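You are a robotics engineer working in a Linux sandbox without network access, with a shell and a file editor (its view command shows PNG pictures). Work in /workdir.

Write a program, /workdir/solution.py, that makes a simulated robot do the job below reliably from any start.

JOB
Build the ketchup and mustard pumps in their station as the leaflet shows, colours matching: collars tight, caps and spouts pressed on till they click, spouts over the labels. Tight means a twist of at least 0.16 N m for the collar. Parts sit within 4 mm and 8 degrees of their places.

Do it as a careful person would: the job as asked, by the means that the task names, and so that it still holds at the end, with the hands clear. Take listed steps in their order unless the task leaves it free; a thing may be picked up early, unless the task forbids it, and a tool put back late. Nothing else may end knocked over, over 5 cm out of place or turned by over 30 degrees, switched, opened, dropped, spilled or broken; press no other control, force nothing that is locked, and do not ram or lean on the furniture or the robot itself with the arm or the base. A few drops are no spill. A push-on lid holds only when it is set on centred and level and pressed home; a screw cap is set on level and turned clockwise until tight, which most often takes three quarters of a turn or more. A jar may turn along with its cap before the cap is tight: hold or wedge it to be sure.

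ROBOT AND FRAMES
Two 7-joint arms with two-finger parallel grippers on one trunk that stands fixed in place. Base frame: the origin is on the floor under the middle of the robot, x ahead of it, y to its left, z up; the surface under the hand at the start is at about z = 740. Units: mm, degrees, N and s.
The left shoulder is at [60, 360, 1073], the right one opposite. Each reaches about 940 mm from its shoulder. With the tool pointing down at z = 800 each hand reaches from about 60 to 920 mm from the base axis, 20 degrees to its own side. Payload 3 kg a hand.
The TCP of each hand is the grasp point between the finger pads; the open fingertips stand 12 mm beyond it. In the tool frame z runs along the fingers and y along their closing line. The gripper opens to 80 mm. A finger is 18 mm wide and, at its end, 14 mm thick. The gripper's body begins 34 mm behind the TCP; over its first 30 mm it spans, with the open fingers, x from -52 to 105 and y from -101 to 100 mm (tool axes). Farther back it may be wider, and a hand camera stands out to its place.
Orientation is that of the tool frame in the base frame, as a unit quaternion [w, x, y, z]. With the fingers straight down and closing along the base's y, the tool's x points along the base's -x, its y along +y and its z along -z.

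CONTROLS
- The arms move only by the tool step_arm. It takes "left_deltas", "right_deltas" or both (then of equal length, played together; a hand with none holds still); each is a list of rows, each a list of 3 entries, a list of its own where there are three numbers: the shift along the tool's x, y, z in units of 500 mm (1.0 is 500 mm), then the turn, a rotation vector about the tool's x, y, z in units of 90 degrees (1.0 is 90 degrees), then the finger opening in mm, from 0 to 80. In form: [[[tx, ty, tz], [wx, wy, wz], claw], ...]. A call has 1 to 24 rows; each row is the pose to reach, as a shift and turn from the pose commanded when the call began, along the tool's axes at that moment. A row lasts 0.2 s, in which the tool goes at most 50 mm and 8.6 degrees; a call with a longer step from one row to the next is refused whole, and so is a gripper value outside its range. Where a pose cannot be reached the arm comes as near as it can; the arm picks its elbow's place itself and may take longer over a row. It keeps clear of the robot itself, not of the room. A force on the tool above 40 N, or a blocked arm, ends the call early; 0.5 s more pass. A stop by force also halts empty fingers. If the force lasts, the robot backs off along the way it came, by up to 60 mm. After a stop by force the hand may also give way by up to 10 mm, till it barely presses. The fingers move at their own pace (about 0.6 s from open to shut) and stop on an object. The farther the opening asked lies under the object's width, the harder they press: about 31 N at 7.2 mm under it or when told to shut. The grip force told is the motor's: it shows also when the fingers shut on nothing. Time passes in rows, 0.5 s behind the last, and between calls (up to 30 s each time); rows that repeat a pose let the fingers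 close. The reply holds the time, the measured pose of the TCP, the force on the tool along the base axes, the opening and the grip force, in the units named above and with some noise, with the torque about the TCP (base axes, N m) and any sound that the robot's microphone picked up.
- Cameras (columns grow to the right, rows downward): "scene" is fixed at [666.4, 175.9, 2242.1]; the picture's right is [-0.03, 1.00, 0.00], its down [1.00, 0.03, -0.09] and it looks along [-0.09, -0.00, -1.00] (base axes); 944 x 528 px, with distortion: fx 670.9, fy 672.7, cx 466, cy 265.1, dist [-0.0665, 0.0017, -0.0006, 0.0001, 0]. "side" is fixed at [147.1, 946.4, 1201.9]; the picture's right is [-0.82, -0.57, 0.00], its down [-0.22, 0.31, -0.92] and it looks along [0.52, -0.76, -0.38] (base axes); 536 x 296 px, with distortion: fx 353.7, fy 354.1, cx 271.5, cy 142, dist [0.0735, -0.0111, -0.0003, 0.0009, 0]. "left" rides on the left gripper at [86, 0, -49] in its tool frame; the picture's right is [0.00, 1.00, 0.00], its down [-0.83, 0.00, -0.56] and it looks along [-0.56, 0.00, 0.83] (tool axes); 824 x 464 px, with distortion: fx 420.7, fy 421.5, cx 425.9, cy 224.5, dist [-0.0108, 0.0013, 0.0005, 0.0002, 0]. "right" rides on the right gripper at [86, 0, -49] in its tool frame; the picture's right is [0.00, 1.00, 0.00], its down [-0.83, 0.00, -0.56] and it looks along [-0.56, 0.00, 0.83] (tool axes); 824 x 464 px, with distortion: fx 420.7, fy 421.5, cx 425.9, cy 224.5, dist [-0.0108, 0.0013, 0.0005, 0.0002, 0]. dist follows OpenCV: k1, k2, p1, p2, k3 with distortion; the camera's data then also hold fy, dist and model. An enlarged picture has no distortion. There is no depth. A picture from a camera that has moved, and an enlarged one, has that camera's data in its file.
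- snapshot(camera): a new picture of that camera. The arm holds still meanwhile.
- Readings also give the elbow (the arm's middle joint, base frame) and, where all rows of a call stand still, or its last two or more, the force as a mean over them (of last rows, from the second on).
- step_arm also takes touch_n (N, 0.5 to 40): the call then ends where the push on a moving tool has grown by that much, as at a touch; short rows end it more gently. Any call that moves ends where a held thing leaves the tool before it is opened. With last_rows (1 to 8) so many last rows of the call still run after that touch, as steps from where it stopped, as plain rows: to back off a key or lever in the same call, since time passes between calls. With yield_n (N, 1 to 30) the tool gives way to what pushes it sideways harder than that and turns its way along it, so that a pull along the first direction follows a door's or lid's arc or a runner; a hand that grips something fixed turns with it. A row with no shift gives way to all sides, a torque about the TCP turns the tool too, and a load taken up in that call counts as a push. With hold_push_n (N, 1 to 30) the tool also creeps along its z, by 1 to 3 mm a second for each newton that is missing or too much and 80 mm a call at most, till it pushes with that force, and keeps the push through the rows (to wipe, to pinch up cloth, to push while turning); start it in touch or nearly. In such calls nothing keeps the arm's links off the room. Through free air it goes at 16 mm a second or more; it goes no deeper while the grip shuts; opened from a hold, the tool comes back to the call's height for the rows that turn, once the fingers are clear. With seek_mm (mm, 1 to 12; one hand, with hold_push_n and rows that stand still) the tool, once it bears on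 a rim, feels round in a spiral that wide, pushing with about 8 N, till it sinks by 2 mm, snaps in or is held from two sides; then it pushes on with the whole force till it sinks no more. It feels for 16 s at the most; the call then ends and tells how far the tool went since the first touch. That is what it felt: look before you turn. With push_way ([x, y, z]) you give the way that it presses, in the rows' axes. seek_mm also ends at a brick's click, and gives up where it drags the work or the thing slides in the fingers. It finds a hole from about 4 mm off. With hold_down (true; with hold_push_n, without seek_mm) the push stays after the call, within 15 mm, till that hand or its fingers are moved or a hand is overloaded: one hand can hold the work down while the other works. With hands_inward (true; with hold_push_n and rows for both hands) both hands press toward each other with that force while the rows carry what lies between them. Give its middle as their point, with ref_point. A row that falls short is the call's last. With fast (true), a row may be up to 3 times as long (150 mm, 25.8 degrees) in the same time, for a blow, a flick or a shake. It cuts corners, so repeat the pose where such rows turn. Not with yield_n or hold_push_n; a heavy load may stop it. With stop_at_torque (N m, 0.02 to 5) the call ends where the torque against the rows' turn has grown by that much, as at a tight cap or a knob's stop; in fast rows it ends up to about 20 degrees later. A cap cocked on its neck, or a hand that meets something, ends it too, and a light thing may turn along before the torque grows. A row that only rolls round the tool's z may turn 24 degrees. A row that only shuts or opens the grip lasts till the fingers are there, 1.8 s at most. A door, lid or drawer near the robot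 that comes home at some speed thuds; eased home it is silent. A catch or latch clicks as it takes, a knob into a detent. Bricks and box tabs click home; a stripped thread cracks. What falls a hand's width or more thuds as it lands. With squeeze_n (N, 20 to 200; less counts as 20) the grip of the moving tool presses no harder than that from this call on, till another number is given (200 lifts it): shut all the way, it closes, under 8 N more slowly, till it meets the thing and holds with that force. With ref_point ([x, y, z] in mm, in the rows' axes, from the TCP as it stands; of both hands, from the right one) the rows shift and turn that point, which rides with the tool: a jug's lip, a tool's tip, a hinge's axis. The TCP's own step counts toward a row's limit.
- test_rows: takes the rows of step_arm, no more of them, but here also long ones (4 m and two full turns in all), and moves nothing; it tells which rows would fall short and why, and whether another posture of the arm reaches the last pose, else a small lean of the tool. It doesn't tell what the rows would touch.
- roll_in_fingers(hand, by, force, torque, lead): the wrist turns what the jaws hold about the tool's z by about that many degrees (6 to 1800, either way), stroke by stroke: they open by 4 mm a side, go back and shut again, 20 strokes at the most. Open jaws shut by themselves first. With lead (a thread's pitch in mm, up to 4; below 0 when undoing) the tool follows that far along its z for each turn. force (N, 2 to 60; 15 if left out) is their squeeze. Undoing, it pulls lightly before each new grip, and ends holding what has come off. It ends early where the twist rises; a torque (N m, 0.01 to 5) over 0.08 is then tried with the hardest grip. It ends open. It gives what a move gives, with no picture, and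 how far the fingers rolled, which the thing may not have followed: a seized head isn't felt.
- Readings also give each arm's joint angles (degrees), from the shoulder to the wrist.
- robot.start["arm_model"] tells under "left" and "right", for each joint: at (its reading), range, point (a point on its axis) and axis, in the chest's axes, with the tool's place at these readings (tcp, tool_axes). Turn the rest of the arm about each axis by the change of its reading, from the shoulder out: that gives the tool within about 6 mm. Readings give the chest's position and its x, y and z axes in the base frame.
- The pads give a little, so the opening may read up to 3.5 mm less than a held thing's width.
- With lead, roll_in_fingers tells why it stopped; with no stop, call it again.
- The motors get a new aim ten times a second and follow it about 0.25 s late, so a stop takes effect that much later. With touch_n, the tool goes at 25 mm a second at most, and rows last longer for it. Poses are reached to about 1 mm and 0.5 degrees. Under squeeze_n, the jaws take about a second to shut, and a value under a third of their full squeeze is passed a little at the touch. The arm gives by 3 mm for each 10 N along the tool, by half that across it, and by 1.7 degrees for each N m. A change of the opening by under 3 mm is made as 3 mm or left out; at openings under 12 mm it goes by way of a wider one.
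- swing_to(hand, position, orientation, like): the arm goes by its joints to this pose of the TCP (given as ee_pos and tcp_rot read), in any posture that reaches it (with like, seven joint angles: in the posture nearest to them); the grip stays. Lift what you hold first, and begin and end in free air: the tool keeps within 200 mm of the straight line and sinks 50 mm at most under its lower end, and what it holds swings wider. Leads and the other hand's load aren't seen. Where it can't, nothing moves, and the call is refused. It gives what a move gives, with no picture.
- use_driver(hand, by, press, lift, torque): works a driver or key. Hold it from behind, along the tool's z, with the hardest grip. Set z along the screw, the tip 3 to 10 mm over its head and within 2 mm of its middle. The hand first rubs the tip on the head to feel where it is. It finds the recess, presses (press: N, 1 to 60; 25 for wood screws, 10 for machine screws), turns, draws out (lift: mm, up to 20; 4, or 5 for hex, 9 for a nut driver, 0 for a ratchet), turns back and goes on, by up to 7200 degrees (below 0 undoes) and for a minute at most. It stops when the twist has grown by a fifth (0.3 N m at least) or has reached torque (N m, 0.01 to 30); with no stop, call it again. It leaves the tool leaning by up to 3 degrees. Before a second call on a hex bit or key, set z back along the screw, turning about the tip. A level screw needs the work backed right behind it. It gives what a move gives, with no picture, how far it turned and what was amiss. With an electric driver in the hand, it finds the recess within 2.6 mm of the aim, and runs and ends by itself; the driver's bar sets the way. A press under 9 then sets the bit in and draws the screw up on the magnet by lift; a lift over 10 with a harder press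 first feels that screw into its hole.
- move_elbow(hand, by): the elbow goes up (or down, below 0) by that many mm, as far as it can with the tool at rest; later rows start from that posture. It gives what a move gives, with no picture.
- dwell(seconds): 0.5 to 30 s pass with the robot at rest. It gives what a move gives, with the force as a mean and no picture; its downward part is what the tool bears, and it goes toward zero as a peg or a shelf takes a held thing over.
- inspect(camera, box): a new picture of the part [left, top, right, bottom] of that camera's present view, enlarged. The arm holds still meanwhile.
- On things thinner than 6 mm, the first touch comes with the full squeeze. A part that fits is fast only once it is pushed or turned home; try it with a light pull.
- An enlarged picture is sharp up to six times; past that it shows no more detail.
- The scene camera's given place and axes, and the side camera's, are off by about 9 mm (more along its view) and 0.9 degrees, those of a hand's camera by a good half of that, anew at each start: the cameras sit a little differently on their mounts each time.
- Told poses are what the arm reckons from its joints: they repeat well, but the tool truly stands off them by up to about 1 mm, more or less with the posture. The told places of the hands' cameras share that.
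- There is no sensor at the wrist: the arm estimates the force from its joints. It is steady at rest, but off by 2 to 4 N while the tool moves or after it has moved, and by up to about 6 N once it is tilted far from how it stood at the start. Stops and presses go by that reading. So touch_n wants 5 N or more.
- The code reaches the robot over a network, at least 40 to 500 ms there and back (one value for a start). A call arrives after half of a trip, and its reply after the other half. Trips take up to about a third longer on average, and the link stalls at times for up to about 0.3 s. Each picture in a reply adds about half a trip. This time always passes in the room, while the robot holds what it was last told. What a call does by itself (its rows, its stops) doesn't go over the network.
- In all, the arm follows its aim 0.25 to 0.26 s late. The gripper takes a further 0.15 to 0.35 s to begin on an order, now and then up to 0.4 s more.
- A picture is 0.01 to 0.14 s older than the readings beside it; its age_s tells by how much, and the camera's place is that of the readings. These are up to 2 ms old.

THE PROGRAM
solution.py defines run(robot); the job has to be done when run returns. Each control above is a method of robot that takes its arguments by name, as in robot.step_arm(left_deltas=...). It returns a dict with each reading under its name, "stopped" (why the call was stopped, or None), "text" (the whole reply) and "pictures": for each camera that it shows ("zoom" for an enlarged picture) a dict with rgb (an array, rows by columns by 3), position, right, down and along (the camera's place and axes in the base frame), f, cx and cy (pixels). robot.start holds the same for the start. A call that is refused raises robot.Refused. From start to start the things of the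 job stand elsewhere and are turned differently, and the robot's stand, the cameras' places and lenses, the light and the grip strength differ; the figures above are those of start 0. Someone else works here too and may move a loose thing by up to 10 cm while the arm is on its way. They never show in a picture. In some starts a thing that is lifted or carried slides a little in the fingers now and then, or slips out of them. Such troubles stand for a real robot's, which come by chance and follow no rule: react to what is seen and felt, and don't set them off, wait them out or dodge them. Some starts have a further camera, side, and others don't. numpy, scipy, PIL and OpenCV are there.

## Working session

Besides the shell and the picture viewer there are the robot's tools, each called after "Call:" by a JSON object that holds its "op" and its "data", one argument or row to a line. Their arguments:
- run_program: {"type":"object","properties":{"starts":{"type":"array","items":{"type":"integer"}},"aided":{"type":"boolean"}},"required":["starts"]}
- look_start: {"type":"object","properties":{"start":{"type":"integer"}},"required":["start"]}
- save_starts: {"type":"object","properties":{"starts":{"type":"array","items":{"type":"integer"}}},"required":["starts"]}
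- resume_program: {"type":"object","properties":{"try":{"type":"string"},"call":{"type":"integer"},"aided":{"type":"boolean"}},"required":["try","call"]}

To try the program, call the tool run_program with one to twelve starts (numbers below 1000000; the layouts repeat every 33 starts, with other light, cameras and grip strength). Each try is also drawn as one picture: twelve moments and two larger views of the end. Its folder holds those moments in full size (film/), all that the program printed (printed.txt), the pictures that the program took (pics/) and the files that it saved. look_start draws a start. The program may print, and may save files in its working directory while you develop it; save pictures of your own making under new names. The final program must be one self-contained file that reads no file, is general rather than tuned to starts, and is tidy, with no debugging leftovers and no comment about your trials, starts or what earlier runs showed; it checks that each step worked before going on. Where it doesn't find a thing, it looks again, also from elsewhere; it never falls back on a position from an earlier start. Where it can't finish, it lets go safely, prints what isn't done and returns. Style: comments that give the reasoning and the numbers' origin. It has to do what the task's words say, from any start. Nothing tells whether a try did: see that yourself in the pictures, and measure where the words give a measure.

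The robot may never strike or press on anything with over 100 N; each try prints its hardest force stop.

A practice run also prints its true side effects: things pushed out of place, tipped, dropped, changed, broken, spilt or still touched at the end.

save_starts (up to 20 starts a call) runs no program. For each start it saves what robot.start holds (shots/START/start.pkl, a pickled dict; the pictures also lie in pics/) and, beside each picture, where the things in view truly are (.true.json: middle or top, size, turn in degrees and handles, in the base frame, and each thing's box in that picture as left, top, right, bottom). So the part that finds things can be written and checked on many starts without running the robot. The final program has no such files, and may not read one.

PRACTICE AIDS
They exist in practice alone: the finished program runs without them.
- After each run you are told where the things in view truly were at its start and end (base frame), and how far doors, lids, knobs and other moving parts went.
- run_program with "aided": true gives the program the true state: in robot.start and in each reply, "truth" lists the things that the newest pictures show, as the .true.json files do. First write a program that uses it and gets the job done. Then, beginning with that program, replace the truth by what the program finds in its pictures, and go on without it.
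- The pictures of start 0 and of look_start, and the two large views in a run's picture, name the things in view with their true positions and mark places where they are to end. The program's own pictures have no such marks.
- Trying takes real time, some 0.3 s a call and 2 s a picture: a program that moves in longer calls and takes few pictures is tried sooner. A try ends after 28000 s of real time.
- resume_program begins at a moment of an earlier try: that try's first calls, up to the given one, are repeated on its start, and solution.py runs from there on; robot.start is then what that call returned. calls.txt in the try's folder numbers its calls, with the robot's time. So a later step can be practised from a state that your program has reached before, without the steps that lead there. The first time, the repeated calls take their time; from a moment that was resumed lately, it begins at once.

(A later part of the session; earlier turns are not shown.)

```bash
cd /workdir; cat src/h_calibration.py src/i_arm.py src/j_cell.py
```

```text
# ----------------------------------------------------------------------------------------------
# Calibration. The hand cameras sit some 5 mm and half a degree off their told places, and the tools
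# 1 mm; the fits of the job want less than 1 mm in all.
# ----------------------------------------------------------------------------------------------

# The black pads' outline with the fingers open, in the tool frame: the tip's edge and the outer edge
# on the camera's side, each point with the direction that leads off the pad.
PAD_POINTS = np.array([[9, side * y, z] for side in (1, -1) for y, z in
                       [(y, 9.95) for y in (42, 44, 46)] + [(49.3, z) for z in (0, 3, 6)]])
PAD_OUTWARD = np.array([way for side in (1, -1) for way in [Z] * 3 + [side * Y] * 3])


def matched_spots(views):
    """Pixels that show the same spot in two views (SIFT, ratio test): both view numbers and both pixels."""
    spots = []
    for view in views:
        mask = np.full(view.size[::-1], 255, np.uint8)
        for piece in view.hands.pieces:
            cv2.fillConvexPoly(mask, cv2.convexHull(view.project(piece.reshape(-1, 3))[0].astype(np.int32)), 0)
        points, looks = cv2.SIFT_create(1200, contrastThreshold=0.02, enable_precise_upscale=True).detectAndCompute(
            cv2.cvtColor(view.rgb, cv2.COLOR_RGB2GRAY), cv2.erode(mask, np.ones((61, 61))))
        spots.append((np.array([[*p.pt, 1] for p in points]), looks))
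    matches = []
    for i, (pixels, looks) in enumerate(spots):
        for j, (others, other_looks) in enumerate(spots[:i]):
            if min(len(pixels), len(others)) > 2 and np.linalg.norm(views[i].eye - views[j].eye) > 40:
                unlike = np.sum(looks ** 2, 1)[:, None] + np.sum(other_looks ** 2, 1) - 2 * looks @ other_looks.T
                best, second = np.partition(unlike, 1, axis=1)[:, :2].T
                # The 80 best of each pair, or the leaflet's views would outweigh all others.
                matches += [(i, j, pixels[k], others[np.argmin(unlike[k])]) for k in np.argsort(best / second)[:80] if best[k] < 0.55 * second[k]]
    return [np.array(column) for column in zip(*matches)]


def calibrate(arms, views):
    """Finds each camera's place on its mount and the offsets of each arm's joints: with these, the lines of
    sight to one spot meet, and the open fingers show where they are."""
    first, second, a, b = matched_spots(views)
    owner = np.array([arms.index(view.arm) for view in views])
    postures, told, on_mount = (np.array([getattr(view, name) for view in views]) for name in ("posture", "told_tool", "on_mount"))
    lenses = np.linalg.inv([view.K for view in views])

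    # Each arm has 13 errors: the mount's shift (mm) and turn (1/300 radians), and the joints' offsets.
    def cameras(errors):
        return np.array([CAMERA @ twist(e[3:6] / 300, e[:3]) for e in errors.reshape(2, 13)])

    def misses(errors):
        T = told @ cameras(errors)[owner] @ on_mount
        for k, arm in enumerate(arms):
            T[owner == k] = arm.chain.drift(postures[owner == k], errors.reshape(2, 13)[k, 6:]) @ T[owner == k]
        M = T[:, :3, :3] @ lenses
        one, other, base = unit(rotated(M[first], a)), unit(rotated(M[second], b)), unit(T[first, :3, 3] - T[second, :3, 3])
        spread = np.sqrt(np.sum(np.cross(one, base) ** 2 + np.cross(other, base) ** 2, 1))
        return views[0].K[0, 0] * np.sum(np.cross(one, other) * base, 1) / spread

    def residuals(errors):
        # A mm at the pads is five pixels; strays count little. The mounts are expected within 5 mm,
        # the joints within 1 milliradian.
        at_pads = 5 * np.sum((pads @ inverse(cameras(errors)[owner])) * np.c_[PAD_POINTS, np.ones(len(PAD_POINTS))], -1)
        seen = np.r_[misses(errors), at_pads.ravel()]
        return np.r_[np.sign(seen) * scale * np.sqrt(np.log1p((seen / scale) ** 2)), errors * np.tile([0.1] * 6 + [0.7] * 7, 2)]

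    errors, pads = np.zeros(26), np.zeros((len(views), len(PAD_POINTS), 4))
    for scale in 8, 3, 1.5, 1, 0.5:
        keep = np.abs(misses(errors)) < 5 * scale
        first, second, a, b = first[keep], second[keep], a[keep], b[keep]
        errors = least_squares(residuals, errors, ftol=1e-3).x
        for arm, camera, own in zip(arms, cameras(errors), errors.reshape(2, 13)):
            arm.camera, arm.offsets = camera, own[6:]
        for k, view in enumerate(views):
            view.place()
            points = apply(view.tool, PAD_POINTS)
            outward = unit(view.project(apply(view.tool, PAD_POINTS + PAD_OUTWARD))[0] - view.project(points)[0])
            planes, clarity = borders(view, "dark", points, outward, 3)
            pads[k] = planes @ view.tool @ view.arm.camera * clarity[:, None] * (scale < 8)
# ----------------------------------------------------------------------------------------------
# An arm: its readings, its moves, and the room that it needs.
# ----------------------------------------------------------------------------------------------

# Swings begin and end with the TCP this high. They may sink by 50 mm, a held part hangs up to 95 mm
# lower, and a finished pump stands 180 mm above the table.
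CRUISE = TABLE + 300
HAND_SKIN = HAND.skin(7)


class Setback(Exception):
    """Something went wrong that a new look and a new try may mend."""


@lru_cache(None)
def finger_skin(opening):
    return fingers(opening).skin(3.5)


def clearance(solid, T, opening, thinnings=(14, 1)):
    """The room between the solid and a hand at T, up to 6 mm. The hand's body is known 2 mm less well than its fingers."""
    for thinning in thinnings:
        room = min(solid.distances(apply(T, finger_skin(opening)[::thinning]), 6).min(),
                   solid.distances(apply(T, HAND_SKIN[::thinning]), 8).min() - 2)
        if room < -2:
            break
    return room


class Arm:
    def __init__(self, cell, side):
        self.cell, self.side, self.chain = cell, side, Chain(cell.robot.start, side)
        self.outward = 1 if side == "left" else -1
        self.rest = leaning([340, 400 * self.outward, CRUISE + 80], 0, 0)
        self.camera, self.offsets, self.opening = CAMERA, np.zeros(7), 80

    def reading(self, name):
        return np.array(self.cell.reading[f"{self.side}_{name}"])

    @property
    def told(self):
        return pose(Rotation.from_quat(np.roll(self.reading("tcp_rot"), -1)).as_matrix(), self.reading("ee_pos"))

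    @property
    def tool(self):
        return self.chain.drift(self.posture, self.offsets) @ self.told

    @property
    def posture(self):
        return np.radians(self.reading("joint angles"))

    @property
    def gap(self):
        return float(self.reading("finger_gap"))

    @property
    def load(self):
        return next((part for part in self.cell.parts if part.holder is self), None)

    @property
    def other(self):
        return next(arm for arm in self.cell.arms if arm is not self)

    def hand(self):
        return (HAND + fingers(self.gap)).at(self.tool)

    def solid(self):
        """The hand and the arm from the elbow on as a pipe."""
        spine = self.chain.spine(self.posture)
        return self.hand() + Solid(*pipe(spine[[0, 3]], 65), *pipe(spine[3:], 65), *pipe(apply(self.tool, [-290 * Z, -150 * Z]), 55))

    def has_room(self, q, solid, margin):
        """Whether hand, load, wrist and elbow keep that far from the solid in this posture."""
        skin = [HAND_SKIN[::5], finger_skin(self.opening)[::5]] + ([apply(self.load.place, self.load.kind.skin)] if self.load else [])
        # The links are 60 mm thick round their joints.
        return (solid.distances(apply(self.chain.forward(q)[0], np.vstack(skin)), margin).min() >= margin
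                and solid.distances(self.chain.spine(q), margin + 60).min() >= margin + 60)

    def postures(self, T, solid):
        """A few different postures for T. The robot finds no way out of some with the wrist bent backward."""
        options = self.chain.postures(T)
        options = options[np.argsort(self.chain.strain(options) + 1.5 * (options[:, 5] < np.radians(12)))]
        chosen = []
        for q in options[:40]:
            if len(chosen) < 3 and all(np.abs(q - p).max() > 0.3 for p in chosen) and solid.distances(self.chain.spine(q), 80).min() >= 80:
                chosen.append(q)
        return chosen

    def reach(self, ways, solid):
        """For ways of poses that start alike: a posture from which the arm can follow them all, and the one
        at the end of the first way; None if there is none."""
        for q in self.postures(ways[0][0], solid) if self.chain.overreach(np.concatenate(ways)).max() < 0 else []:
            followed = []
            for way in ways:
                poses = [T for A, B in zip(way, way[1:]) for T in between(A, B, 60, 20)]
                followed.append(self.chain.follow(q, poses))
                if len(followed[-1]) < len(poses):
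                    break
            else:
                return q, followed[0][-1]
        return None

    def call(self, control, **arguments):
        """Calls a control and keeps its readings; a lost load or a bump is a setback."""
        reply = self.cell.reading = getattr(self.cell.robot, control)(**arguments)
        stopped = reply["stopped"] or ""
        self.cell.sounds += " ".join(re.findall(r"heard:.*", reply["text"]))
        log(self.side, control, self.tool[:3, 3], "F", self.reading("force"), "M", self.reading("ft_torque") * 100, "gap", self.gap, stopped, *re.findall(r"(?m)^(?!left_|right_|chest|time|stopped|left joints|right joints).+", reply["text"]))
        for arm in self.cell.arms:
            # A held thing reads up to 3.5 mm under its width.
            part = arm.load
            if part and (arm.gap < part.width - 5 or arm is self and "left the tool" in stopped):
                part.lose()
                raise Setback(f"the {part} slipped out of the {arm.side} hand")
        if "limit" in stopped or "block" in stopped:
            raise Setback(f"the {self.side} arm met something")
        return stopped

    def play(self, poses, **options):
        """Goes through the poses, a row each. Gives the reason if it was stopped on the way."""
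        for k in range(0, len(poses), 24):
            steps = [inverse(self.tool) @ T for T in poses[k:k + 24]]
            rows = [[(D[:3, 3] / 500).tolist(), (rotation_vector(D) / (np.pi / 2)).tolist(), float(self.opening)] for D in steps]
            stopped = self.call("step_arm", **{f"{self.side}_deltas": rows}, **options)
            if stopped:
                return stopped
        return ""

    def move(self, *way, step=40, **options):
        """Goes in straight lines through the poses, in rows of `step` mm and 7 degrees at most."""
        stopped = self.play([T for A, B in zip([self.tool, *way], way) for T in between(A, B, step, 7)], **options)
        if not stopped and "touch_n" not in options and apart(self.tool, way[-1])[0] > 15:
            raise Setback(f"the {self.side} arm fell short")
        return stopped

    def set_fingers(self, opening):
        self.opening = opening
        self.play([self.tool] * 2)

    def press(self, newtons, **options):
        """Pushes straight down with this force for two seconds."""
        self.play([self.tool] * 10, hold_push_n=newtons, push_way=(-self.tool[2, :3]).tolist(), **options)

    def way_out(self, T, clear):
        """From T by way of `clear` up to the height for swings, drawn in where the arm would stretch up there."""
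        # The wrist lies 210 mm behind the TCP, and is at ease within 700 mm of the shoulder.
        inward = (self.chain.points[0] - back(clear, 210)[:3, 3]) * [1, 1, 0]
        pull = max(0, np.linalg.norm(inward) - 700) * unit(inward)
        return [T, clear, shift(pull) @ up(clear, max(CRUISE - clear[2, 3], 1))]

    def rise(self):
        """Up to the height for swings. The first 110 mm go straight up: that lifts a body out of its rack."""
        T = self.tool
        if T[2, 3] < CRUISE - 30:
            self.move(*self.way_out(T, up(T, min(110, CRUISE - 10 - T[2, 3])))[1:])

    def park(self):
        if apart(self.tool, self.rest)[0] > 30:
            self.swing(self.rest, beside_other=True)

    def swing(self, T, like=None, beside_other=False):
        """Through free air to T. The other arm makes room unless it is meant to be near."""
        self.rise()
        line = np.linspace(self.tool[:3, 3], T[:3, 3], 8)
        if not beside_other and self.other.solid().distances(np.vstack([line, line + 200 * Z]), 260).min() < 260:
            self.other.park()
        solid = self.cell.solid(self.load) + self.other.solid()
        ends = ([] if like is None else [like]) + self.postures(T, solid)
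        # The robot's joints take the straight way, if that is clear of the robot itself. Where that way isn't
        # clear of the room, or is refused, a stop higher up or nearer the arm's own side may help.
        for stop in None, up(T, CRUISE + 90 - T[2, 3]), leaning([480, 250 * self.outward, CRUISE + 100], 0, 0), self.rest:
            stops = [[]] if stop is None else [[q] for q in self.postures(stop, solid)[:2]]
            for route in ([*first, end] for end in ends for first in stops):
                path = np.vstack([np.linspace(a, b, 12)[1:-1] for a, b in zip([self.posture, *route], route)])
                if all(self.has_room(q, solid, 15) for q in path):
                    with suppress(self.cell.robot.Refused):
                        for aim, q in zip([stop, T][-len(route):], route):
                            self.call("swing_to", hand=self.side, position=aim[:3, 3].tolist(), like=np.degrees(q).tolist(),
                                      orientation=np.roll(Rotation.from_matrix(aim[:3, :3]).as_quat(), 1).tolist())
                        return
        raise Setback(f"the {self.side} arm finds no way")

    def look(self):
        """A picture of this hand's camera, once the arm is at rest: it follows its aim late."""
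        self.call("dwell", seconds=0.5)
        picture = self.cell.robot.snapshot(camera=self.side)["pictures"][self.side]
        return View(picture, self, fingers(self.gap).at(self.tool) + self.other.solid())
# ----------------------------------------------------------------------------------------------
# The work cell: what is where, and the looks that find it out.
# ----------------------------------------------------------------------------------------------

# Tool poses for the left arm's survey (x, y, z, azimuth, lean, roll); the right arm's are their mirror images.
# The first three show the leaflet, whose print serves the calibration. The others were chosen so that each
# spot of the table is seen from several sides, past the racks and the station.
SURVEY = [(690, 60, 1100, 0, -45, -45), (690, 60, 1100, 0, -30, 0), (690, 60, 1100, 0, -45, 45),
          (650, 110, 1050, 90, 0, 0), (450, 150, 1050, 0, 0, 0), (450, 350, 1050, 0, -15, 0), (450, 440, 1130, 0, 0, 0),
          (590, 440, 1050, -45, 0, 0), (660, 150, 1050, -90, -15, 0), (800, 440, 1090, -135, 0, 0),
          (800, 440, 1050, -180, 15, 0), (800, 150, 1130, -180, 15, 0), (660, 150, 1130, -180, 30, 0)]
# No hand gets down to the table farther ahead than this.
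FARTHEST = 965


def aimed(place, azimuth, lean):
    """The leaning tool pose, at the height for swings, whose camera looks at the place."""
    camera = leaning((0, 0, CRUISE), azimuth, lean) @ CAMERA
    seen = camera[:3, 3] + camera[:3, 2] * (place[2] - camera[2, 3]) / camera[2, 2]
    return leaning(place - seen + CRUISE * Z, azimuth, lean)


class Part:
    def __init__(self, kind, shade):
        self.kind, self.shade, self.built = kind, shade, False
        # The place is the pose in the holder's tool frame, or in the base frame; None while the part is missing.
        self.place, self.holder, self.width, self.last_seen = None, None, 0, None
        # Tool poses with which a pick or an insertion went wrong.
        self.failures = []

    def __str__(self):
        return f"{self.shade} {self.kind.name}"

    @property
    def pose(self):
        return self.place if self.holder is None else self.holder.tool @ self.place

    @pose.setter
    def pose(self, T):
        self.place = T if self.holder is None else inverse(self.holder.tool) @ T

    def lose(self):
        self.place, self.holder, self.built, self.last_seen = None, None, False, self.pose[:3, 3]


class Cell:
    def __init__(self, robot):
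        self.robot, self.reading, self.sounds = robot, robot.start, ""
        self.arms = [Arm(self, side) for side in ("left", "right")]
        self.parts = [Part(kind, colour) for kind in (BODY, SPOUT, PLUNGER, COLLAR, CAP) for colour in COLOURS]
        self.parts += [Part(kind, "steel") for kind in [SPRING] * 2 + [BALL] * 4]
        self.room, self.station = Solid(box((0, 2000), (-2000, 2000), (0, TABLE))), None
        self.tour_offsets = cycle([(0, 25, 0), (-50, -30, 0), (30, 60, 30)])
        # The part of the table to search; the first survey narrows it down.
        self.low, self.high = np.array([350, -850]), np.array([1250, 900])

    def part(self, kind, colour):
        return next(part for part in self.parts if part.kind is kind and part.shade == colour)

    def solid(self, *without):
        """All that is known, but for the given parts."""
        solid = self.room if self.station is None else self.room + STATION.at(self.station)
        return sum((part.kind.solid.at(part.pose) for part in self.parts if part.pose is not None and part not in without), solid)

    def move_station(self, motion):
        self.station = motion @ self.station
        for part in self.parts:
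            if part.built:
                part.pose = motion @ part.pose

    def views_from(self, arm, poses):
        views = []
        for T in poses:
            with suppress(Setback):
                arm.swing(T)
                views.append(arm.look())
        return views

    def tour(self):
        """Views of the whole table; each tour takes them from slightly other places."""
        offset = next(self.tour_offsets)
        return [view for arm in self.arms for view in self.views_from(
            arm, [leaning(np.add([x, arm.outward * y, z], offset), arm.outward * azimuth, lean) @ turn(Z, arm.outward * roll)
                  for x, y, z, azimuth, lean, roll in SURVEY])]

    def survey(self, views):
        """Calibrates with the views of a tour, and finds all things in them."""
        calibrate(self.arms, views)
        self.low, self.high, furniture = find_furniture(views, self.low, self.high)
        self.room += furniture
        self.high[0] = min(self.high[0], FARTHEST)
        self.station = find_station(views, self.low, self.high)
        self.identify(views, self.low, self.high)

    def identify(self, views, low, high):
        """Seeks the missing parts between these corners. Large kinds come first: they hide the small ones."""
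        grid = Grid((*(low - 20), TABLE + 2), (*high, TABLE + (180 if any(part.built for part in self.parts) else 140)), 4)
        for kinds in [BODY], [SPOUT, PLUNGER, COLLAR, CAP], [SPRING], [BALL]:
            for shade in *COLOURS, "steel":
                missing = [part for part in self.parts if part.pose is None and part.kind in kinds and part.shade == shade]
                if missing:
                    finds = (find_balls(len(missing), views, low, high, self.solid()) if BALL in kinds else
                             find_parts([part.kind for part in missing], shade, views, grid, self.solid()))
                    for kind, T, share in finds:
                        # A round part is spun till its x is level: so is then a grasp of azimuth 0 or 90.
                        T = T @ turn(Z, heading(T[2]) + 90) if kind.round else T
                        next(part for part in missing if part.kind is kind and part.pose is None).pose = rested(kind, T, 8)
                        log("found", shade, kind.name, T[:3, 3], T[:3, 2] * 100, round(share, 2), truth(kind, T))

    def measure(self, part, views):
        """Refits a part in close views; it is missing if they don't show it."""
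        kind, known = part.kind, self.solid(part)
        if kind is BALL:
            T, share = fit_ball(part.pose[:3, 3], views, known, 6)
        else:
            T, share = fit(kind, part.shade, part.pose, views, leeway(4, 8), (10, 6, 3, 2), known)
        log("measured", part, T[:3, 3], round(share, 2), "moved", *np.round(apart(T, part.pose), 1), truth(kind, T))
        if share < (0.25 if part.shade == "steel" else 0.45):
            if part.holder is None:
                part.lose()
            raise Setback(f"the {part} isn't where it was")
        part.pose = T if part.holder else rested(kind, T, 4)

    def measure_pump(self, colour, views):
        """Refits a pump's plate, and with it the station. The plate is level, at a known height."""
        body = self.part(BODY, colour)
        T, share = fit(BODY, colour, body.pose, views, leeway((10, 10, 0.4), (0.1, 0.1, 5)), (10, 6, 3, 2), self.solid(body))
        log("pump", colour, T[:3, 3], round(share, 2), "moved", T[:3, 3] - body.pose[:3, 3], round(apart(T, body.pose)[1], 1), truth(BODY, T))
        if share < 0.45:
            raise Setback(f"the {colour} pump isn't where it was")
        self.move_station(T @ inverse(body.pose))

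    def views_round(self, place):
        """Views of a place from all sides that the nearest empty hand can get to."""
        arm = min(self.arms, key=lambda arm: (arm.load is not None, -arm.outward * place[1]))
        poses = []
        for azimuth in np.arange(75, -226, -60) * arm.outward:
            options = [aimed([*place[:2], TABLE], azimuth, lean) for lean in (0, 15, 30, 45, -15)]
            poses += [T for T in options if arm.postures(T, self.solid())][:1]
        return self.views_from(arm, poses)

    def search(self, part):
        """Looks for a missing part: round the place where it was last, then on tours over the whole table."""
        if part.last_seen is not None:
            place = np.clip(part.last_seen[:2], self.low, self.high)
            self.identify(self.views_round(place), np.maximum(place - 200, self.low), np.minimum(place + 200, self.high))
        if part.pose is None:
            self.identify(self.tour(), self.low, self.high)
        if part.pose is None:
            raise Setback(f"the {part} is nowhere to be seen")
```

```bash
cd /workdir; cat src/j_steps.py src/k_planning.py
```

```text
# ----------------------------------------------------------------------------------------------
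# The leaflet's steps.
# ----------------------------------------------------------------------------------------------

# A part waits this far above its entry while the hand looks at the pump.
HOVER = 20
# The plunger's rod ends this high above the plate.
ROD_TOP = 67


class Step:
    """A kind's place on one pump. Heights are those of the part's origin above the plate's top.

    entry: where it would strike if it were off centre; release: where the hand lets go; seat: where it ends.
    """

    def __init__(self, colour, name, kind, axis, entry, release, seat):
        self.colour, self.name, self.kind, self.axis = colour, f"{colour} pump's {name}", kind, axis
        self.entry, self.release, self.seat = entry, release, seat
        self.part, self.turned = None, 0

    def frame(self, cell):
        body = cell.part(BODY, self.colour)
        return (body.pose if body.built else cell.station @ shift(WELLS[self.colour], 0, 5)) @ self.axis


def leaflet_steps():
    # The fingertips reach up to 8 mm past a ball's middle; a spring is guided once 30 mm of it are in the barrel.
    steps = [("body", BODY, np.eye(4), 85, 0, 0),
             ("barrel ball", BALL, BARREL, NECK + 10, NECK + 10, -77),
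             ("spring", SPRING, BARREL, NECK + 35, NECK + 5, -43),
             ("plunger", PLUNGER, BARREL, NECK, -8, -8),
             ("collar", COLLAR, BARREL, ROD_TOP, 16, 12),
             ("cap", CAP, BARREL, ROD_TOP, 55, 55),
             ("outlet ball", BALL, OUTLET, NECK + 10, NECK + 10, 7),
             ("spout", SPOUT, OUTLET, NECK, 3.5, 3.5)]
    return [Step(colour, *step) for step in steps for colour in COLOURS]
# ----------------------------------------------------------------------------------------------
# Planning: by which hand and grasp a part is taken, handed over and put in.
# Costs have no unit: 1 is a clear drawback, such as a lean of 55 degrees.
# ----------------------------------------------------------------------------------------------

# The fingers open this much wider than a part to take it, and to let it go.
TAKING, LETTING = 9, 7
# The hand looks at a part from these distances on its way in.
FAR_LOOK, NEAR_LOOK = 130, 55
HAND_OVER_COST = 6


class Plan(SimpleNamespace):
    """The outcome of a search."""


def cheapest(trials):
    """Best-first search. A trial is a first cost and a generator, which yields a further cost after each of
    its ever dearer checks (infinite if that fails), and last its plan. Each check passed earns a head start,
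    so that the search doesn't weigh all that is nearly as good."""
    heap = [(cost, k, cost, trial) for k, (cost, trial) in enumerate(trials) if cost < np.inf]
    heapq.heapify(heap)
    while heap:
        rank, k, cost, trial = heapq.heappop(heap)
        outcome = next(trial)
        if isinstance(outcome, Plan):
            outcome.cost = cost
            return outcome
        if outcome < np.inf:
            heapq.heappush(heap, (rank + outcome - 0.06, k, cost + outcome, trial))
    return None


def crowding(solid, poses, opening, least=0.8):
    """The cost of a hand's poses that come within 5 mm of the solid; infinite under the least room."""
    room = 5
    for T in poses:
        room = min(room, clearance(solid, T, opening))
        if room < least:
            return np.inf
    return 2 * (1 - room / 5) ** 2


def lean_of(T):
    return np.degrees(np.arccos(np.clip(-T[..., 2, 2], -1, 1)))


def awkwardness(arm, T, failures):
    """The costs of tool poses that lean, turn the camera from the robot, lie far over or have failed before."""
    cost = (lean_of(T) / 55) ** 2 + 0.05 * (1 + T[..., 0, 0]) + np.maximum(0, 50 - arm.outward * T[..., 1, 3]) / 400
    for failed in failures:
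        cost = cost + 2 * (np.abs(T - failed) / [0.6, 0.6, 0.6, 30] < 1).all((-1, -2))
    return np.where(arm.chain.overreach(T) < 0, cost, np.inf)


def reaching(arm, ways, solid):
    """The cost of the posture for these ways, and the posture at the first way's end."""
    postures = arm.reach(ways, solid)
    return (np.inf, None) if postures is None else (max(0, arm.chain.strain(postures[0]) - 0.8) / 2, postures[1])


class Grasp:
    """A tool pose in a part's frame. On a round part, the grasps of a family differ only by their azimuth."""

    def __init__(self, kind, tool, width, cost=0.0, family=None):
        self.kind, self.tool, self.width, self.cost, self.family = kind, tool, width, cost, family or self

    @cached_property
    def fit_cost(self):
        """Whether the hand comes in and shuts without touching the part elsewhere."""
        if self.family is not self:
            return self.family.fit_cost
        if clearance(self.kind.solid, self.tool, self.width + 3) < 0.3:
            return np.inf
        return crowding(self.kind.solid, (back(self.tool, mm) for mm in (0, 15, 35)), self.width + TAKING) / 2


def grasp_across(kind, grip, azimuth, lean, height, x, z):
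    """The grasp across a round place that has its axis' point of that height at (x, z) on the pads."""
    at, width, low, high = grip
    tool = leaning((*at, height), azimuth, lean) @ shift(-x, 0, -z)
    # The pads span 8 mm to either side, and from 7 mm behind the TCP to 10 mm beyond it. A long line of
    # contact through their middle holds best, and near the part's middle.
    x, _, z = apply(inverse(tool), np.linspace((*at, low), (*at, high), int(high - low) + 1)).T
    touching = np.sum((np.abs(x) <= 8) & (z >= -7) & (z <= 10))
    return Grasp(kind, tool, width, max(0, 1 - touching / 15) + np.hypot(x, z / 2).min() / 12 + abs(height - kind.middle[2]) / 150)


@lru_cache(None)
def grasps(kind):
    """An even choice of the kind's grasps, and their tool poses as one array."""
    found = []
    for grip in kind.grips:
        at, _, low, high = grip
        turns = [turn(Z, azimuth, (*at, 0)) for azimuth in range(15, 360, 15)]
        for height in np.linspace(low + 2.5, high - 2.5, int(np.sqrt(high - low - 4))):
            for lean in range(-60, 61, 6) if kind is BALL else range(-180, 180, 15):
                for x, z in (0, 0), (0, 4), (0, 7.5), (-5.5, 7.5), (5.5, 7.5):
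                    first = grasp_across(kind, grip, 0, lean, height, x, z)
                    found += [first] + [Grasp(kind, T @ first.tool, first.width, first.cost, first if kind.round else None) for T in turns]
    return found, np.array([grasp.tool for grasp in found])


def way_in(T):
    """Poses on the way to a grasp and away from it with the part."""
    return [*(back(T, mm) for mm in (15, 35, 60, 95, FAR_LOOK)), *(up(T, mm) for mm in (25, 60, 110))]


class Planner:
    """Plans for one part and one step, with the things as they stand now."""

    def __init__(self, cell, part, step):
        self.cell, self.part, self.step, self.kind = cell, part, step, part.kind
        self.solid, self.goal = cell.solid(part), step.frame(cell) @ shift(0, 0, step.release)
        self.placings = {}

    def upright(self, tool):
        """The grasp as it counts for putting the part in: a spring goes in with the longer end down."""
        return turn(X, 180) @ tool if self.kind is SPRING and tool[2, 3] < 0 else tool

    def choices(self, grasp):
        """The tool poses, in the frame of the part's place, that come to the same for the part."""
        tools = [self.upright(grasp.tool)]
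        if self.kind is BALL:
            tools = [leaning((0, 0, 0), 0, lean) @ shift(-inverse(grasp.tool)[:3, 3]) for lean in (0, -15, 15, -30, 30)]
        return np.concatenate([pose(spin(Z, np.radians(range(0, 360, 15) if self.kind.round else [0]))) @ tool for tool in tools])

    def least_placing_cost(self, grasp):
        return 0 if self.kind is BALL else min((lean_of(self.upright(grasp.tool)) / 55) ** 2, HAND_OVER_COST)

    def placing(self, arm, grasp):
        """How this hand can put the part in, if it can: the tool's pose in the place's frame, and the way there."""
        def trial(tool):
            T, opening, fall = self.goal @ tool, grasp.width + LETTING, self.step.entry + HOVER - self.step.release
            yield crowding(self.solid, [T], opening)
            yield crowding(self.solid, [*(up(T, mm) for mm in np.arange(15, fall + 30, 20)), *(back(T, mm) for mm in (15, 40, 80))], opening)
            cost, posture = reaching(arm, ways := [arm.way_out(T, up(T, fall)), arm.way_out(T, back(T, NEAR_LOOK))], self.solid)
            yield cost
            yield Plan(tool=tool, gate=ways[0][-1], posture=posture)

        if (arm, grasp.family) not in self.placings:
            tools = self.choices(grasp)
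            costs = np.where(lean_of(tools) < 100, awkwardness(arm, self.goal @ tools, self.part.failures), np.inf)
            self.placings[arm, grasp.family] = cheapest(zip(costs, map(trial, tools)))
        return self.placings[arm, grasp.family]

    def picking(self):
        """The hand and grasp for the part where it lies; best such that the same hand can put it in."""
        def trial(arm, grasp, T, least):
            opening = grasp.width + TAKING
            # The ground's height is well known: it is enough to miss it.
            yield np.inf if clearance(self.solid, T, opening) < least else crowding(self.solid, [up(T, 4)], opening, least) + grasp.fit_cost
            placing = self.placing(arm, grasp)
            yield min(placing.cost if placing else np.inf, HAND_OVER_COST) - self.least_placing_cost(grasp)
            yield crowding(self.solid, way_in(T), opening, least)
            cost, posture = reaching(arm, ways := [arm.way_out(T, back(T, FAR_LOOK)), arm.way_out(T, up(T, 110))], self.solid)
            yield cost
            yield 0 if placing or self.meeting(arm, grasp, self.placeable) else HAND_OVER_COST
            yield Plan(arm=arm, grasp=grasp, gate=ways[0][-1], posture=posture, least=least)

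        def among(choice, tools, least):
            # Most grasps fail plainly, with the hand from below or a fingertip in the table.
            tools = self.part.pose @ tools
            tips = tools[:, 2, 3] + 12 * tools[:, 2, 2] - 9 * np.abs(tools[:, 2, 0]) - 23 * np.abs(tools[:, 2, 1])
            possible = np.flatnonzero((lean_of(tools) < 80) & (tips > TABLE + least))
            return cheapest((cost + choice[k].cost + self.least_placing_cost(choice[k]), trial(arm, choice[k], tools[k], least))
                            for arm in self.cell.arms for k, cost in zip(possible, awkwardness(arm, tools[possible], self.part.failures)))

        # In a tight corner the 2 mm that clearance() keeps round the hand's body are given up: it comes in by touch.
        return among(*grasps(self.kind), 0.8) or among(*self.roomiest_grasps(), -2)

    def roomiest_grasps(self):
        """Grasps between those of the even choice that leave the hand the most room."""
        def shortage(numbers, grip, arm):
            grasp = grasp_across(self.kind, grip, *numbers)
            T, opening = self.part.pose @ grasp.tool, grasp.width + TAKING
            room = min(clearance(self.solid, P, opening, (3,)) for P in (T, back(T, 30), up(T, 40)))
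            fingertips = self.solid.distances(apply(T, finger_skin(opening))).min()
            return (max(0, 1 - fingertips) + max(0, 1 - clearance(self.kind.solid, grasp.tool, opening, (3,))) - room
                    + max(0, arm.chain.overreach(T) + 1) / 2)

        found = []
        for arm, grip in product(self.cell.arms, self.kind.grips):
            bounds = [(-180, 180), (-180, 180), (grip[2] + 2.5, grip[3] - 2.499), (-6, 6), (0, 8)]
            best = differential_evolution(shortage, bounds, args=(grip, arm), popsize=12, maxiter=50, tol=0, polish=False, seed=len(self.part.failures))
            found += [grasp_across(self.kind, grip, *numbers) for numbers in best.population]
        return found, np.array([grasp.tool for grasp in found])

    @cached_property
    def placeable(self):
        """The grasps with which the hand has room at the part's place."""
        @lru_cache(None)
        def has_room(family):
            return any(clearance(self.solid, self.goal @ tool, family.width + LETTING) > 0.8 for tool in self.choices(family)[::2]) and family.fit_cost < np.inf

        return [grasp for grasp in grasps(self.kind)[0] if self.least_placing_cost(grasp) < 1 and has_room(grasp.family)]

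    def handing_over(self, giver, held):
        """A hand-over after which the part can be put in, or else handed back to be put in."""
        return self.meeting(giver, held, self.placeable) or self.meeting(giver, held, grasps(self.kind)[0])

    def meeting(self, giver, held, choice):
        """The other hand's grasp out of this choice, and where it takes the part over."""
        def trial(grasp):
            yield crowding(hand, (back(grasp.tool, mm) for mm in (0, 15, 35, 70)), grasp.width + TAKING)
            yield grasp.fit_cost
            yield crowding((HAND + fingers(grasp.width)).at(grasp.tool), (back(held.tool, mm) for mm in (15, 35, 70)), held.width + LETTING)
            sequel = self.placing(giver.other, grasp) if choice is self.placeable else self.meeting(giver.other, grasp, self.placeable)
            yield sequel.cost if sequel else np.inf
            place = self.meeting_place(giver, held, grasp)
            yield 0 if place else np.inf
            yield Plan(**vars(place), grasp=grasp)

        hand = (HAND + fingers(held.width) + fingers(held.width + LETTING)).at(held.tool)
        # The wrists are too thick to meet at less than 70 degrees.
        return cheapest((grasp.cost, trial(grasp)) for grasp in choice if grasp.tool[:3, 2] @ held.tool[:3, 2] < 0.34)

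    def meeting_place(self, giver, held, grasp):
        """A pose of the part in which both hands come from their own sides, and from above or behind."""
        def trial(T):
            given, taken = T @ held.tool, T @ grasp.tool
            yield crowding(self.solid, [up(given, -30), up(taken, -30)], 80)
            cost, giving = reaching(giver, [[given, given], [given, back(given, FAR_LOOK)]], self.solid)
            yield cost
            cost, taking = reaching(giver.other, [[taken, back(taken, FAR_LOOK)]], self.solid)
            yield cost
            yield Plan(pose=T, giving=giving, taking=taking)

        across = unit(grasp.tool[:3, 2] - held.tool[:3, 2]) * giver.outward
        ahead = unit(grasp.tool[:3, 2] + held.tool[:3, 2] + 0.01 * held.tool[:3, 0])
        frame = pose(Rotation.from_matrix(np.array([np.cross(across, ahead), across, ahead]).T).as_matrix(), held.tool[:3, 3])
        return cheapest((abs(pitch - 150) / 100 + abs(yaw) / 60 + abs(roll) / 60,
                         trial(shift(620, 0, CRUISE) @ turn(Z, yaw) @ turn(X, roll) @ turn(Y, pitch) @ inverse(frame)))
                        for pitch, yaw, roll in product((90, 120, 150, 180), (0, -30, 30), (0, -25, 25)))
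```

```bash
cd /workdir; cat src/l_handling.py src/m_screwing.py src/n_job.py; cat dev.py build.py
```

```text
# ----------------------------------------------------------------------------------------------
# Taking a part, handing it over and putting it in.
# ----------------------------------------------------------------------------------------------

# The force reading is up to 4 N off in motion; the station slides at about 14 N from the side.
TOUCH = 8
# Push fits take up to 30 N; the force stop is at 40 N.
PRESS = 30


def held_grasp(part):
    return Grasp(part.kind, inverse(part.place), part.width)


def feel_way(arm, T):
    """Goes to T by touch. A stop is tried once more, as the force reading wavers. Tells whether it got there."""
    for _ in range(2):
        start = arm.tool
        if not arm.move(T, touch_n=TOUCH) or apart(arm.tool, T)[0] < 1.5:
            return True
        if np.linalg.norm(arm.reading("force")) > TOUCH or apart(arm.tool, start)[0] < 2:
            break
    return False


def take(arm, part, grasp, least=0.8):
    """Comes in on the part, measuring it twice on the way, and shuts the fingers on it."""
    cell, views = arm.cell, []
    arm.opening = grasp.width + TAKING
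    for distance in FAR_LOOK, NEAR_LOOK:
        arm.move(back(part.pose @ grasp.tool, distance))
        views.append(arm.look())
        planned = part.pose
        cell.measure(part, views)
        # One view gives the direction well, but not the distance.
        if distance == FAR_LOOK and apart(planned, part.pose)[0] < 6:
            part.pose = planned
    T = part.pose @ grasp.tool
    solid = cell.solid(part) + arm.other.solid()
    if crowding(solid, [T, *way_in(T)[:3]], arm.opening, least - 2) == np.inf:
        raise Setback(f"the {part} lies otherwise than it seemed from afar")
    arm.move(back(T, 30))
    arrived = feel_way(arm, T)
    if arrived or apart(arm.tool, T)[0] < 3:
        arm.set_fingers(0)
    if arm.opening or not -3.5 < arm.gap - grasp.width < 2:
        part.failures.append(T)
        arm.set_fingers(grasp.width + TAKING)
        arm.move(back(T, NEAR_LOOK))
        raise Setback(f"the {arm.side} hand got no hold of the {part}")
    # The pads have centred the part; along them it is where it was.
    offset = (inverse(arm.tool) @ T)[:3, 3] * [1, 0, 1]
    part.holder, part.place, part.width = arm, shift(offset) @ inverse(grasp.tool), grasp.width


def pick(cell, part, step):
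    plan = Planner(cell, part, step).picking()
    if plan is None:
        part.lose()
        raise Setback(f"no hand gets at the {part}")
    log("PICK", part, plan.arm.side, "cost", round(plan.cost, 1), "lean", round(lean_of(part.pose @ plan.grasp.tool)), "rel", round(lean_of(plan.grasp.tool)), plan.grasp.tool[:3, 3], plan.least)
    plan.arm.swing(plan.gate, plan.posture)
    take(plan.arm, part, plan.grasp, plan.least)
    plan.arm.rise()


def measure_held(part, view):
    """Refits a part in the hand, where it may have slid or turned between the pads."""
    if part.kind is not BALL:
        T, share = fit(part.kind, part.shade, part.pose, [view], leeway((3, 0.3, 3), (2, 8, 4), view.tool), (10, 6, 3, 2))
        log("held", part, round(share, 2), "change", (apply(T, part.kind.middle) - apply(part.pose, part.kind.middle)) @ view.tool[:3, :3], np.degrees(rotation_vector(T @ inverse(part.pose))) @ view.tool[:3, :3], "before", truth(part.kind, part.pose, view.tool), "after", truth(part.kind, T, view.tool))
        if share > 0.45 and part.kind is not SPRING:
            part.pose = T


def hand_over(cell, part, step):
    giver, taker = part.holder, part.holder.other
    measure_held(part, giver.look())
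    plan = Planner(cell, part, step).handing_over(giver, held_grasp(part))
    if plan is None:
        raise Setback(f"the {part} can neither be put in nor handed over")
    log("HANDOVER", part, "rel", round(lean_of(plan.grasp.tool)), plan.grasp.tool[:3, 3])
    taker.park()
    giver.swing(plan.pose @ inverse(part.place), plan.giving)
    taker.swing(back(part.pose @ plan.grasp.tool, FAR_LOOK), plan.taking, beside_other=True)
    width = part.width
    take(taker, part, plan.grasp)
    giver.set_fingers(width + LETTING)
    giver.move(back(giver.tool, FAR_LOOK))
    giver.park()


def insert(cell, part, step, placing):
    """Carries the part over its place, measures both, lowers it by touch and lets it go."""
    def at(height):
        return step.frame(cell) @ shift(0, 0, height) @ inverse(part.place)

    def excess():
        return apply(inverse(step.frame(cell)), part.pose[:3, 3])[2] - step.release

    arm, opening = part.holder, part.width + LETTING
    # The part looks the same in the pose that the plan has chosen for it.
    part.place = inverse(placing.tool)
    arm.swing(placing.gate, placing.posture)
    views = [arm.look()]
    measure_held(part, views[0])
    if clearance(cell.solid(part), at(step.release), opening) < -1.5:
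        raise Setback(f"the {part} has shifted in the hand")
    if part.kind is not BODY:
        cell.measure_pump(step.colour, views)
        arm.move(at(step.entry + HOVER))
        views.append(arm.look())
        cell.measure_pump(step.colour, views)
    arm.move(at(step.entry + HOVER), at(step.entry + 4))
    cell.sounds = ""
    # A part that goes all the way to its seat is to be felt there.
    feel_way(arm, at(step.release - 3 * (step.release == step.seat)))
    log("excess", round(excess(), 1))
    if excess() > 3:
        arm.press(10, seek_mm=4)
        log("excess after seek", round(excess(), 1))
    if part.kind in (CAP, SPOUT) and excess() < 8:
        arm.press(PRESS)
        log("excess after press", round(excess(), 1))
    if excess() > 3:
        part.failures.append(at(step.release))
        raise Setback(f"the {part} didn't go in")
    T = step.frame(cell) @ shift(0, 0, step.seat)
    part.holder, part.place, part.built = None, T, True
    arm.set_fingers(opening)
    arm.move(back(arm.tool, NEAR_LOOK))
    views = [arm.look()]
    arm.rise()
    views.append(arm.look())
    log("PLACED", part, cell.sounds, truth(part.kind, T))


def put_in(cell, step):
    """Gets a part for the step, from wherever it is now, into its place."""
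    while step.part is None or not step.part.built:
        suited = [part for part in cell.parts if part.kind is step.kind and part.shade in (step.colour, "steel") and not part.built]
        # A part in the hand comes first; of equal parts, each pump gets those on its own side.
        part = step.part = max(suited, key=lambda part: (part.holder is not None, part.pose is not None and
                                                         1000 + part.pose[1, 3] * (1 if step.colour == "red" else -1)))
        if part.pose is None:
            cell.search(part)
        elif part.holder is None:
            pick(cell, part, step)
        elif placing := Planner(cell, part, step).placing(part.holder, held_grasp(part)):
            insert(cell, part, step, placing)
        else:
            hand_over(cell, part, step)
# ----------------------------------------------------------------------------------------------
# Screwing a collar down. The plunger's rod would meet the palm of an upright hand, so the hand
# leans and goes round the rod on a cone, stroke by stroke.
# ----------------------------------------------------------------------------------------------

# The thread takes the collar down by 3 mm a turn, to this height above the plate.
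PITCH, TIGHT = 3, 4
# Well above both the 0.16 N m that are asked for and the reading's scatter of 0.2 N m, and under the
# 1 N m at which the pads slip.
TORQUE = 0.5


def plan_strokes(cell, step):
    """The hand, its grasp at the start of a stroke, and the stroke's length in degrees."""
    solid, tight, opening = cell.solid(step.part), step.frame(cell) @ shift(0, 0, TIGHT), COLLAR.grips[0][1] + LETTING

    @lru_cache(None)
    def cost_at(family, azimuth):
        return crowding(solid, [tight @ turn(Z, azimuth) @ family.tool], opening)

    def trial(arm, family, first, length):
        azimuths = range(first, first - length - 1, -10)
        yield max(cost_at(family, azimuth % 360) for azimuth in azimuths)
        arc = [tight @ turn(Z, azimuth) @ family.tool for azimuth in azimuths]
        yield crowding(solid, [back(T, mm) for T in (arc[0], arc[-1]) for mm in (15, 40, 80)], opening)
        cost, posture = reaching(arm, ways := [arm.way_out(arc[0], back(arc[0], FAR_LOOK)), arc], solid)
        yield cost + awkwardness(arm, np.array(arc), step.part.failures).max() / 2
        yield Plan(arm=arm, tool=turn(Z, first) @ family.tool, length=length, gate=ways[0][-1], posture=posture)

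    families = [grasp for grasp in grasps(COLLAR)[0] if grasp.family is grasp and 25 < lean_of(grasp.tool) < 65 and grasp.fit_cost < np.inf]
    return cheapest((family.cost + 120 / length + (lean_of(family.tool) / 55) ** 2 / 2, trial(arm, family, first, length))
                    for arm, family, first, length in product(cell.arms, families, range(0, 360, 10), (120, 100, 80, 60, 40)))


def screw_down(cell, step):
    """Turns the collar clockwise till two strokes in a row end at the torque."""
    def at(degrees):
        height = max(TIGHT, step.seat + 1 - PITCH * (step.turned + degrees) / 360)
        return step.frame(cell) @ shift(0, 0, height) @ turn(Z, -degrees) @ plan.tool

    plan = plan_strokes(cell, step)
    if plan is None:
        raise Setback("no hand can go round the collar")
    log("SCREW", plan.arm.side, plan.length, "lean", round(lean_of(plan.tool)), plan.tool[:3, 3], round(plan.cost, 1))
    arm, width, views, stops = plan.arm, COLLAR.grips[0][1], [], 0
    arm.swing(plan.gate, plan.posture)
    arm.opening = width + LETTING
    for distance in FAR_LOOK, NEAR_LOOK:
        arm.move(back(at(0), distance))
        views.append(arm.look())
        cell.measure_pump(step.colour, views)
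    if not feel_way(arm, at(0)):
        step.part.failures.append(at(0))
        raise Setback("the hand doesn't get round the collar")
    while stops < 2 and step.turned < 2000:
        arm.set_fingers(0)
        if abs(arm.gap - width + 1) > 3:
            raise Setback("the fingers got no hold of the collar")
        start = arm.tool
        stopped = arm.play([at(degrees) for degrees in np.linspace(0, plan.length, 25)[1:]], stop_at_torque=TORQUE)
        done = apart(start, arm.tool)[1]
        stops = (stops + 1 if done < 25 else 1) if stopped else 0
        step.turned += done
        log("turned", round(done), round(step.turned), stops)
        arm.set_fingers(width + LETTING)
        arm.move(*(at(degrees) for degrees in np.linspace(done, 0, int(done / 6.5) + 2)[1:]))
    arm.move(back(arm.tool, NEAR_LOOK))
    views = [arm.look()]
    arm.rise()
    step.part.pose = step.frame(cell) @ shift(0, 0, TIGHT)
    log("SCREWED", truth(COLLAR, step.part.pose))
# ----------------------------------------------------------------------------------------------
# The job.
# ----------------------------------------------------------------------------------------------

TRIES = 8


def withdraw(cell):
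    """After a setback both hands get clear of the work; one that holds a part keeps it."""
    for arm in sorted(cell.arms, key=lambda arm: arm.load is not None):
        with suppress(Setback):
            if arm.load is None and arm.tool[2, 3] < CRUISE - 30:
                arm.set_fingers(max(arm.opening, arm.gap + LETTING * (arm.opening == 0)))
                arm.move(back(arm.tool, 40))
            arm.rise()


def carry_out(cell, step):
    for _ in range(TRIES):
        try:
            put_in(cell, step)
            if step.kind is COLLAR:
                screw_down(cell, step)
            return True
        except Setback as setback:
            print(f"{step.name}: {setback}")
            withdraw(cell)
    return False


def run(robot):
    cell, steps = Cell(robot), leaflet_steps()
    cell.survey(cell.tour())
    if any(part.pose is None for part in cell.parts):
        cell.identify(cell.tour(), cell.low, cell.high)
    while steps and carry_out(cell, steps[0]):
        steps.pop(0)
    for arm in cell.arms:
        with suppress(Setback):
            arm.park()
    print("Not done: " + ", ".join(step.name for step in steps) if steps else "Both pumps are built.")
"""Development only: records every call with its reply, and replays such a record."""
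import pickle,sys,cv2,time,traceback,numpy as np,os
def pack(r):
    r=dict(r)
    if 'pictures' in r: r['pictures']={k:dict(p,rgb=cv2.imencode('.png',p['rgb'],[cv2.IMWRITE_PNG_COMPRESSION,1])[1]) for k,p in r['pictures'].items()}
    return r
def unpack(r):
    r=dict(r)
    if 'pictures' in r: r['pictures']={k:dict(p,rgb=cv2.imdecode(p['rgb'],1)) for k,p in r['pictures'].items()}
    return r
NOW=[0,0.0]
import fcntl,ctypes
HELD=[]; LIBC=ctypes.CDLL('libc.so.6')
def lock():
    # at most three programs compute at a time, which bounds the memory
    while not HELD:
        for k in range(3):
            f=open(f'/tmp/devlock{k}','w')
            try: fcntl.flock(f,fcntl.LOCK_EX|fcntl.LOCK_NB); HELD.append(f); return
            except OSError: f.close()
        import select; select.select([],[],[],0.05)
def unlock():
    LIBC.malloc_trim(0)
    while HELD: HELD.pop().close()
TRUTH=[]
NAMES={'body':'pump body','ball':'valve ball','cap':'plunger cap'}
CEN={'body':(0,0,-33.5),'ball':(0,0,0),'spring':(0,0,0),'plunger':(0,0,37.5),'collar':(0,0,9),'cap':(0,0,11),'spout':(0,-25.5,25.5)}
def truth(kind,T,frame=None):
    c=T[:3,:3]@CEN[kind.name]+T[:3,3]; C=[t for t in TRUTH if t['name']==NAMES.get(kind.name,kind.name)]
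    if not C: return ''
    t=min(C,key=lambda t:np.linalg.norm(t['centre']-c)); e=c-t['centre']; tilt=np.degrees(np.arccos(np.clip(T[2,2],-1,1)))
    if frame is not None: e=e@frame[:3,:3]
    return f"ERR {e} tilt {tilt:.0f}/{t.get('tilt')}"+(f" yaw {np.degrees(np.arctan2(T[1,0],T[0,0])):.0f}/{t.get('yaw')}" if kind.name in('body','spout') else '')
class Recorder:
    def __init__(s,robot):
        s.robot=robot; s.start=robot.start; s.Refused=robot.Refused; s.f=open('rec.pkl','wb'); pickle.dump(('start',{},pack(s.start)),s.f)
    def __getattr__(s,name):
        def call(**kw):
            try:
                unlock()
                try: r=getattr(s.robot,name)(**kw)
                finally: lock()
            except s.Refused as e:
                pickle.dump((name,kw,str(e)),s.f); s.f.flush(); NOW[0]+=1; print('refused',name,e,file=open('log.txt','a')); raise
            if r.get('truth'): TRUTH[:]=r['truth']
            if name=='step_arm': r.pop('pictures',None)
            pickle.dump((name,kw,pack(r)),s.f); s.f.flush(); NOW[0]+=1; NOW[1]=r.get('time',NOW[1]); return r
        return call
def records(folder):
    out=[]
    with open(folder+'/rec.pkl','rb') as f:
        while True:
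            try: out.append(pickle.load(f))
            except (EOFError,pickle.UnpicklingError): return out
class End(BaseException): pass
class Replay:
    class Refused(Exception): pass
    def __init__(s,folder,upto=10**9): s.rec=records(folder); s.start=unpack(s.rec[0][2]); s.k=0; s.upto=upto; NOW[:]=0,0.0
    def __getattr__(s,name):
        def call(**kw):
            s.k+=1
            if s.k>=min(len(s.rec),s.upto): raise End('end of record')
            n,k,r=s.rec[s.k]; NOW[0]=s.k
            if n!=name: raise End(f'diverged at {s.k}: {name} instead of {n}')
            if isinstance(r,str): raise s.Refused(r)
            NOW[1]=r.get('time',NOW[1]); return unpack(r)
        return call
def run(main,robot,g):
    f=open('log.txt','a',buffering=1); real=print; t0=time.time(); cv2.setNumThreads(1)
    def log(*a,**k): real(f'[{NOW[0]} {NOW[1]:.0f}s]',*a,file=f)
    def both(*a,**k): log('PRINT',*a); real(*a)
    np.set_printoptions(precision=1,suppress=True,linewidth=170); g['log']=log; g['truth']=truth; g['print']=both
    try: main(Recorder(robot))
    except BaseException: log(traceback.format_exc()); raise
    finally:
        unlock(); import resource; log('real %.0f s, cpu %.0f s, rss %d MB'%(time.time()-t0,time.process_time(),resource.getrusage(0).ru_maxrss/1024))
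"""build.py [dev|final] [main file]: joins src/*.py into solution.py"""
import glob,sys,re
mode=sys.argv[1]
text='\n\n'.join(open(f).read() for f in sorted(glob.glob('/workdir/src/*.py')))
if mode=='dev':
    if len(sys.argv)>2: text+='\n\n'+open(sys.argv[2]).read()
    text+="\n\n_run = run\n\n\ndef run(robot):\n    import sys\n    sys.path.insert(0, '/workdir')\n    import dev\n    dev.run(_run, robot, globals())\n"
else:
    text=re.sub(r'^ *log\(.*\n','',text,flags=re.M); assert 'log(' not in text.replace('np.log(','')
compile(text,'solution.py','exec'); open('/workdir/solution.py','w').write(text); print(len(text.splitlines()),'lines')
```

```bash
cd /workdir; cat tmp/o1 tmp/o2; pkill -f t_plan.py; python build.py dev
```

```text
0 bo l30>30 c1.9 t6 | ca r15>15 c3.4 | ba NONE[574.  59. 747.] t11 | ba l42>0 c3.8 | sp l6>STUCK c12.1 t20 | sp r8>H>0 c6.3 t4
1 bo l3>H>15 c6.5 t8 | ba NONE[ 513. -405.  747.] t9 | sp l32>75 c3.5 | ba r30>30 c3.1 | sp l6>H>0 c6.1 | sp r7>H>0 c6.1
10 sp l14>H>15 c6.5 t5 | sp r0>H>0 c6.4 | sp l6>H>0 c6.1 t3 | sp r7>H>0 c6.2
11 pl l8>H>0 c6.7 t3 | sp l10>H>0 c6.1 | sp r8>H>0 c6.1 t4
12 bo l15>H>30 c6.5 t10 | sp r12!>12 c2.3 t11 | sp l7>H>0 c6.2 | sp r8>H>0 c6.2
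13 pl r9>H>0 c6.3 | ba r43!>0 c5.7 t12 | sp l29>H>15 c6.4 | sp r9>H>0 c6.2
14 sp l9!>9 c1.5 t12 | ca l25!>25 c1.3 t16 | sp l6>STUCK c12.1 t16 | sp r27>H>0 c7.5
1820 lines
```

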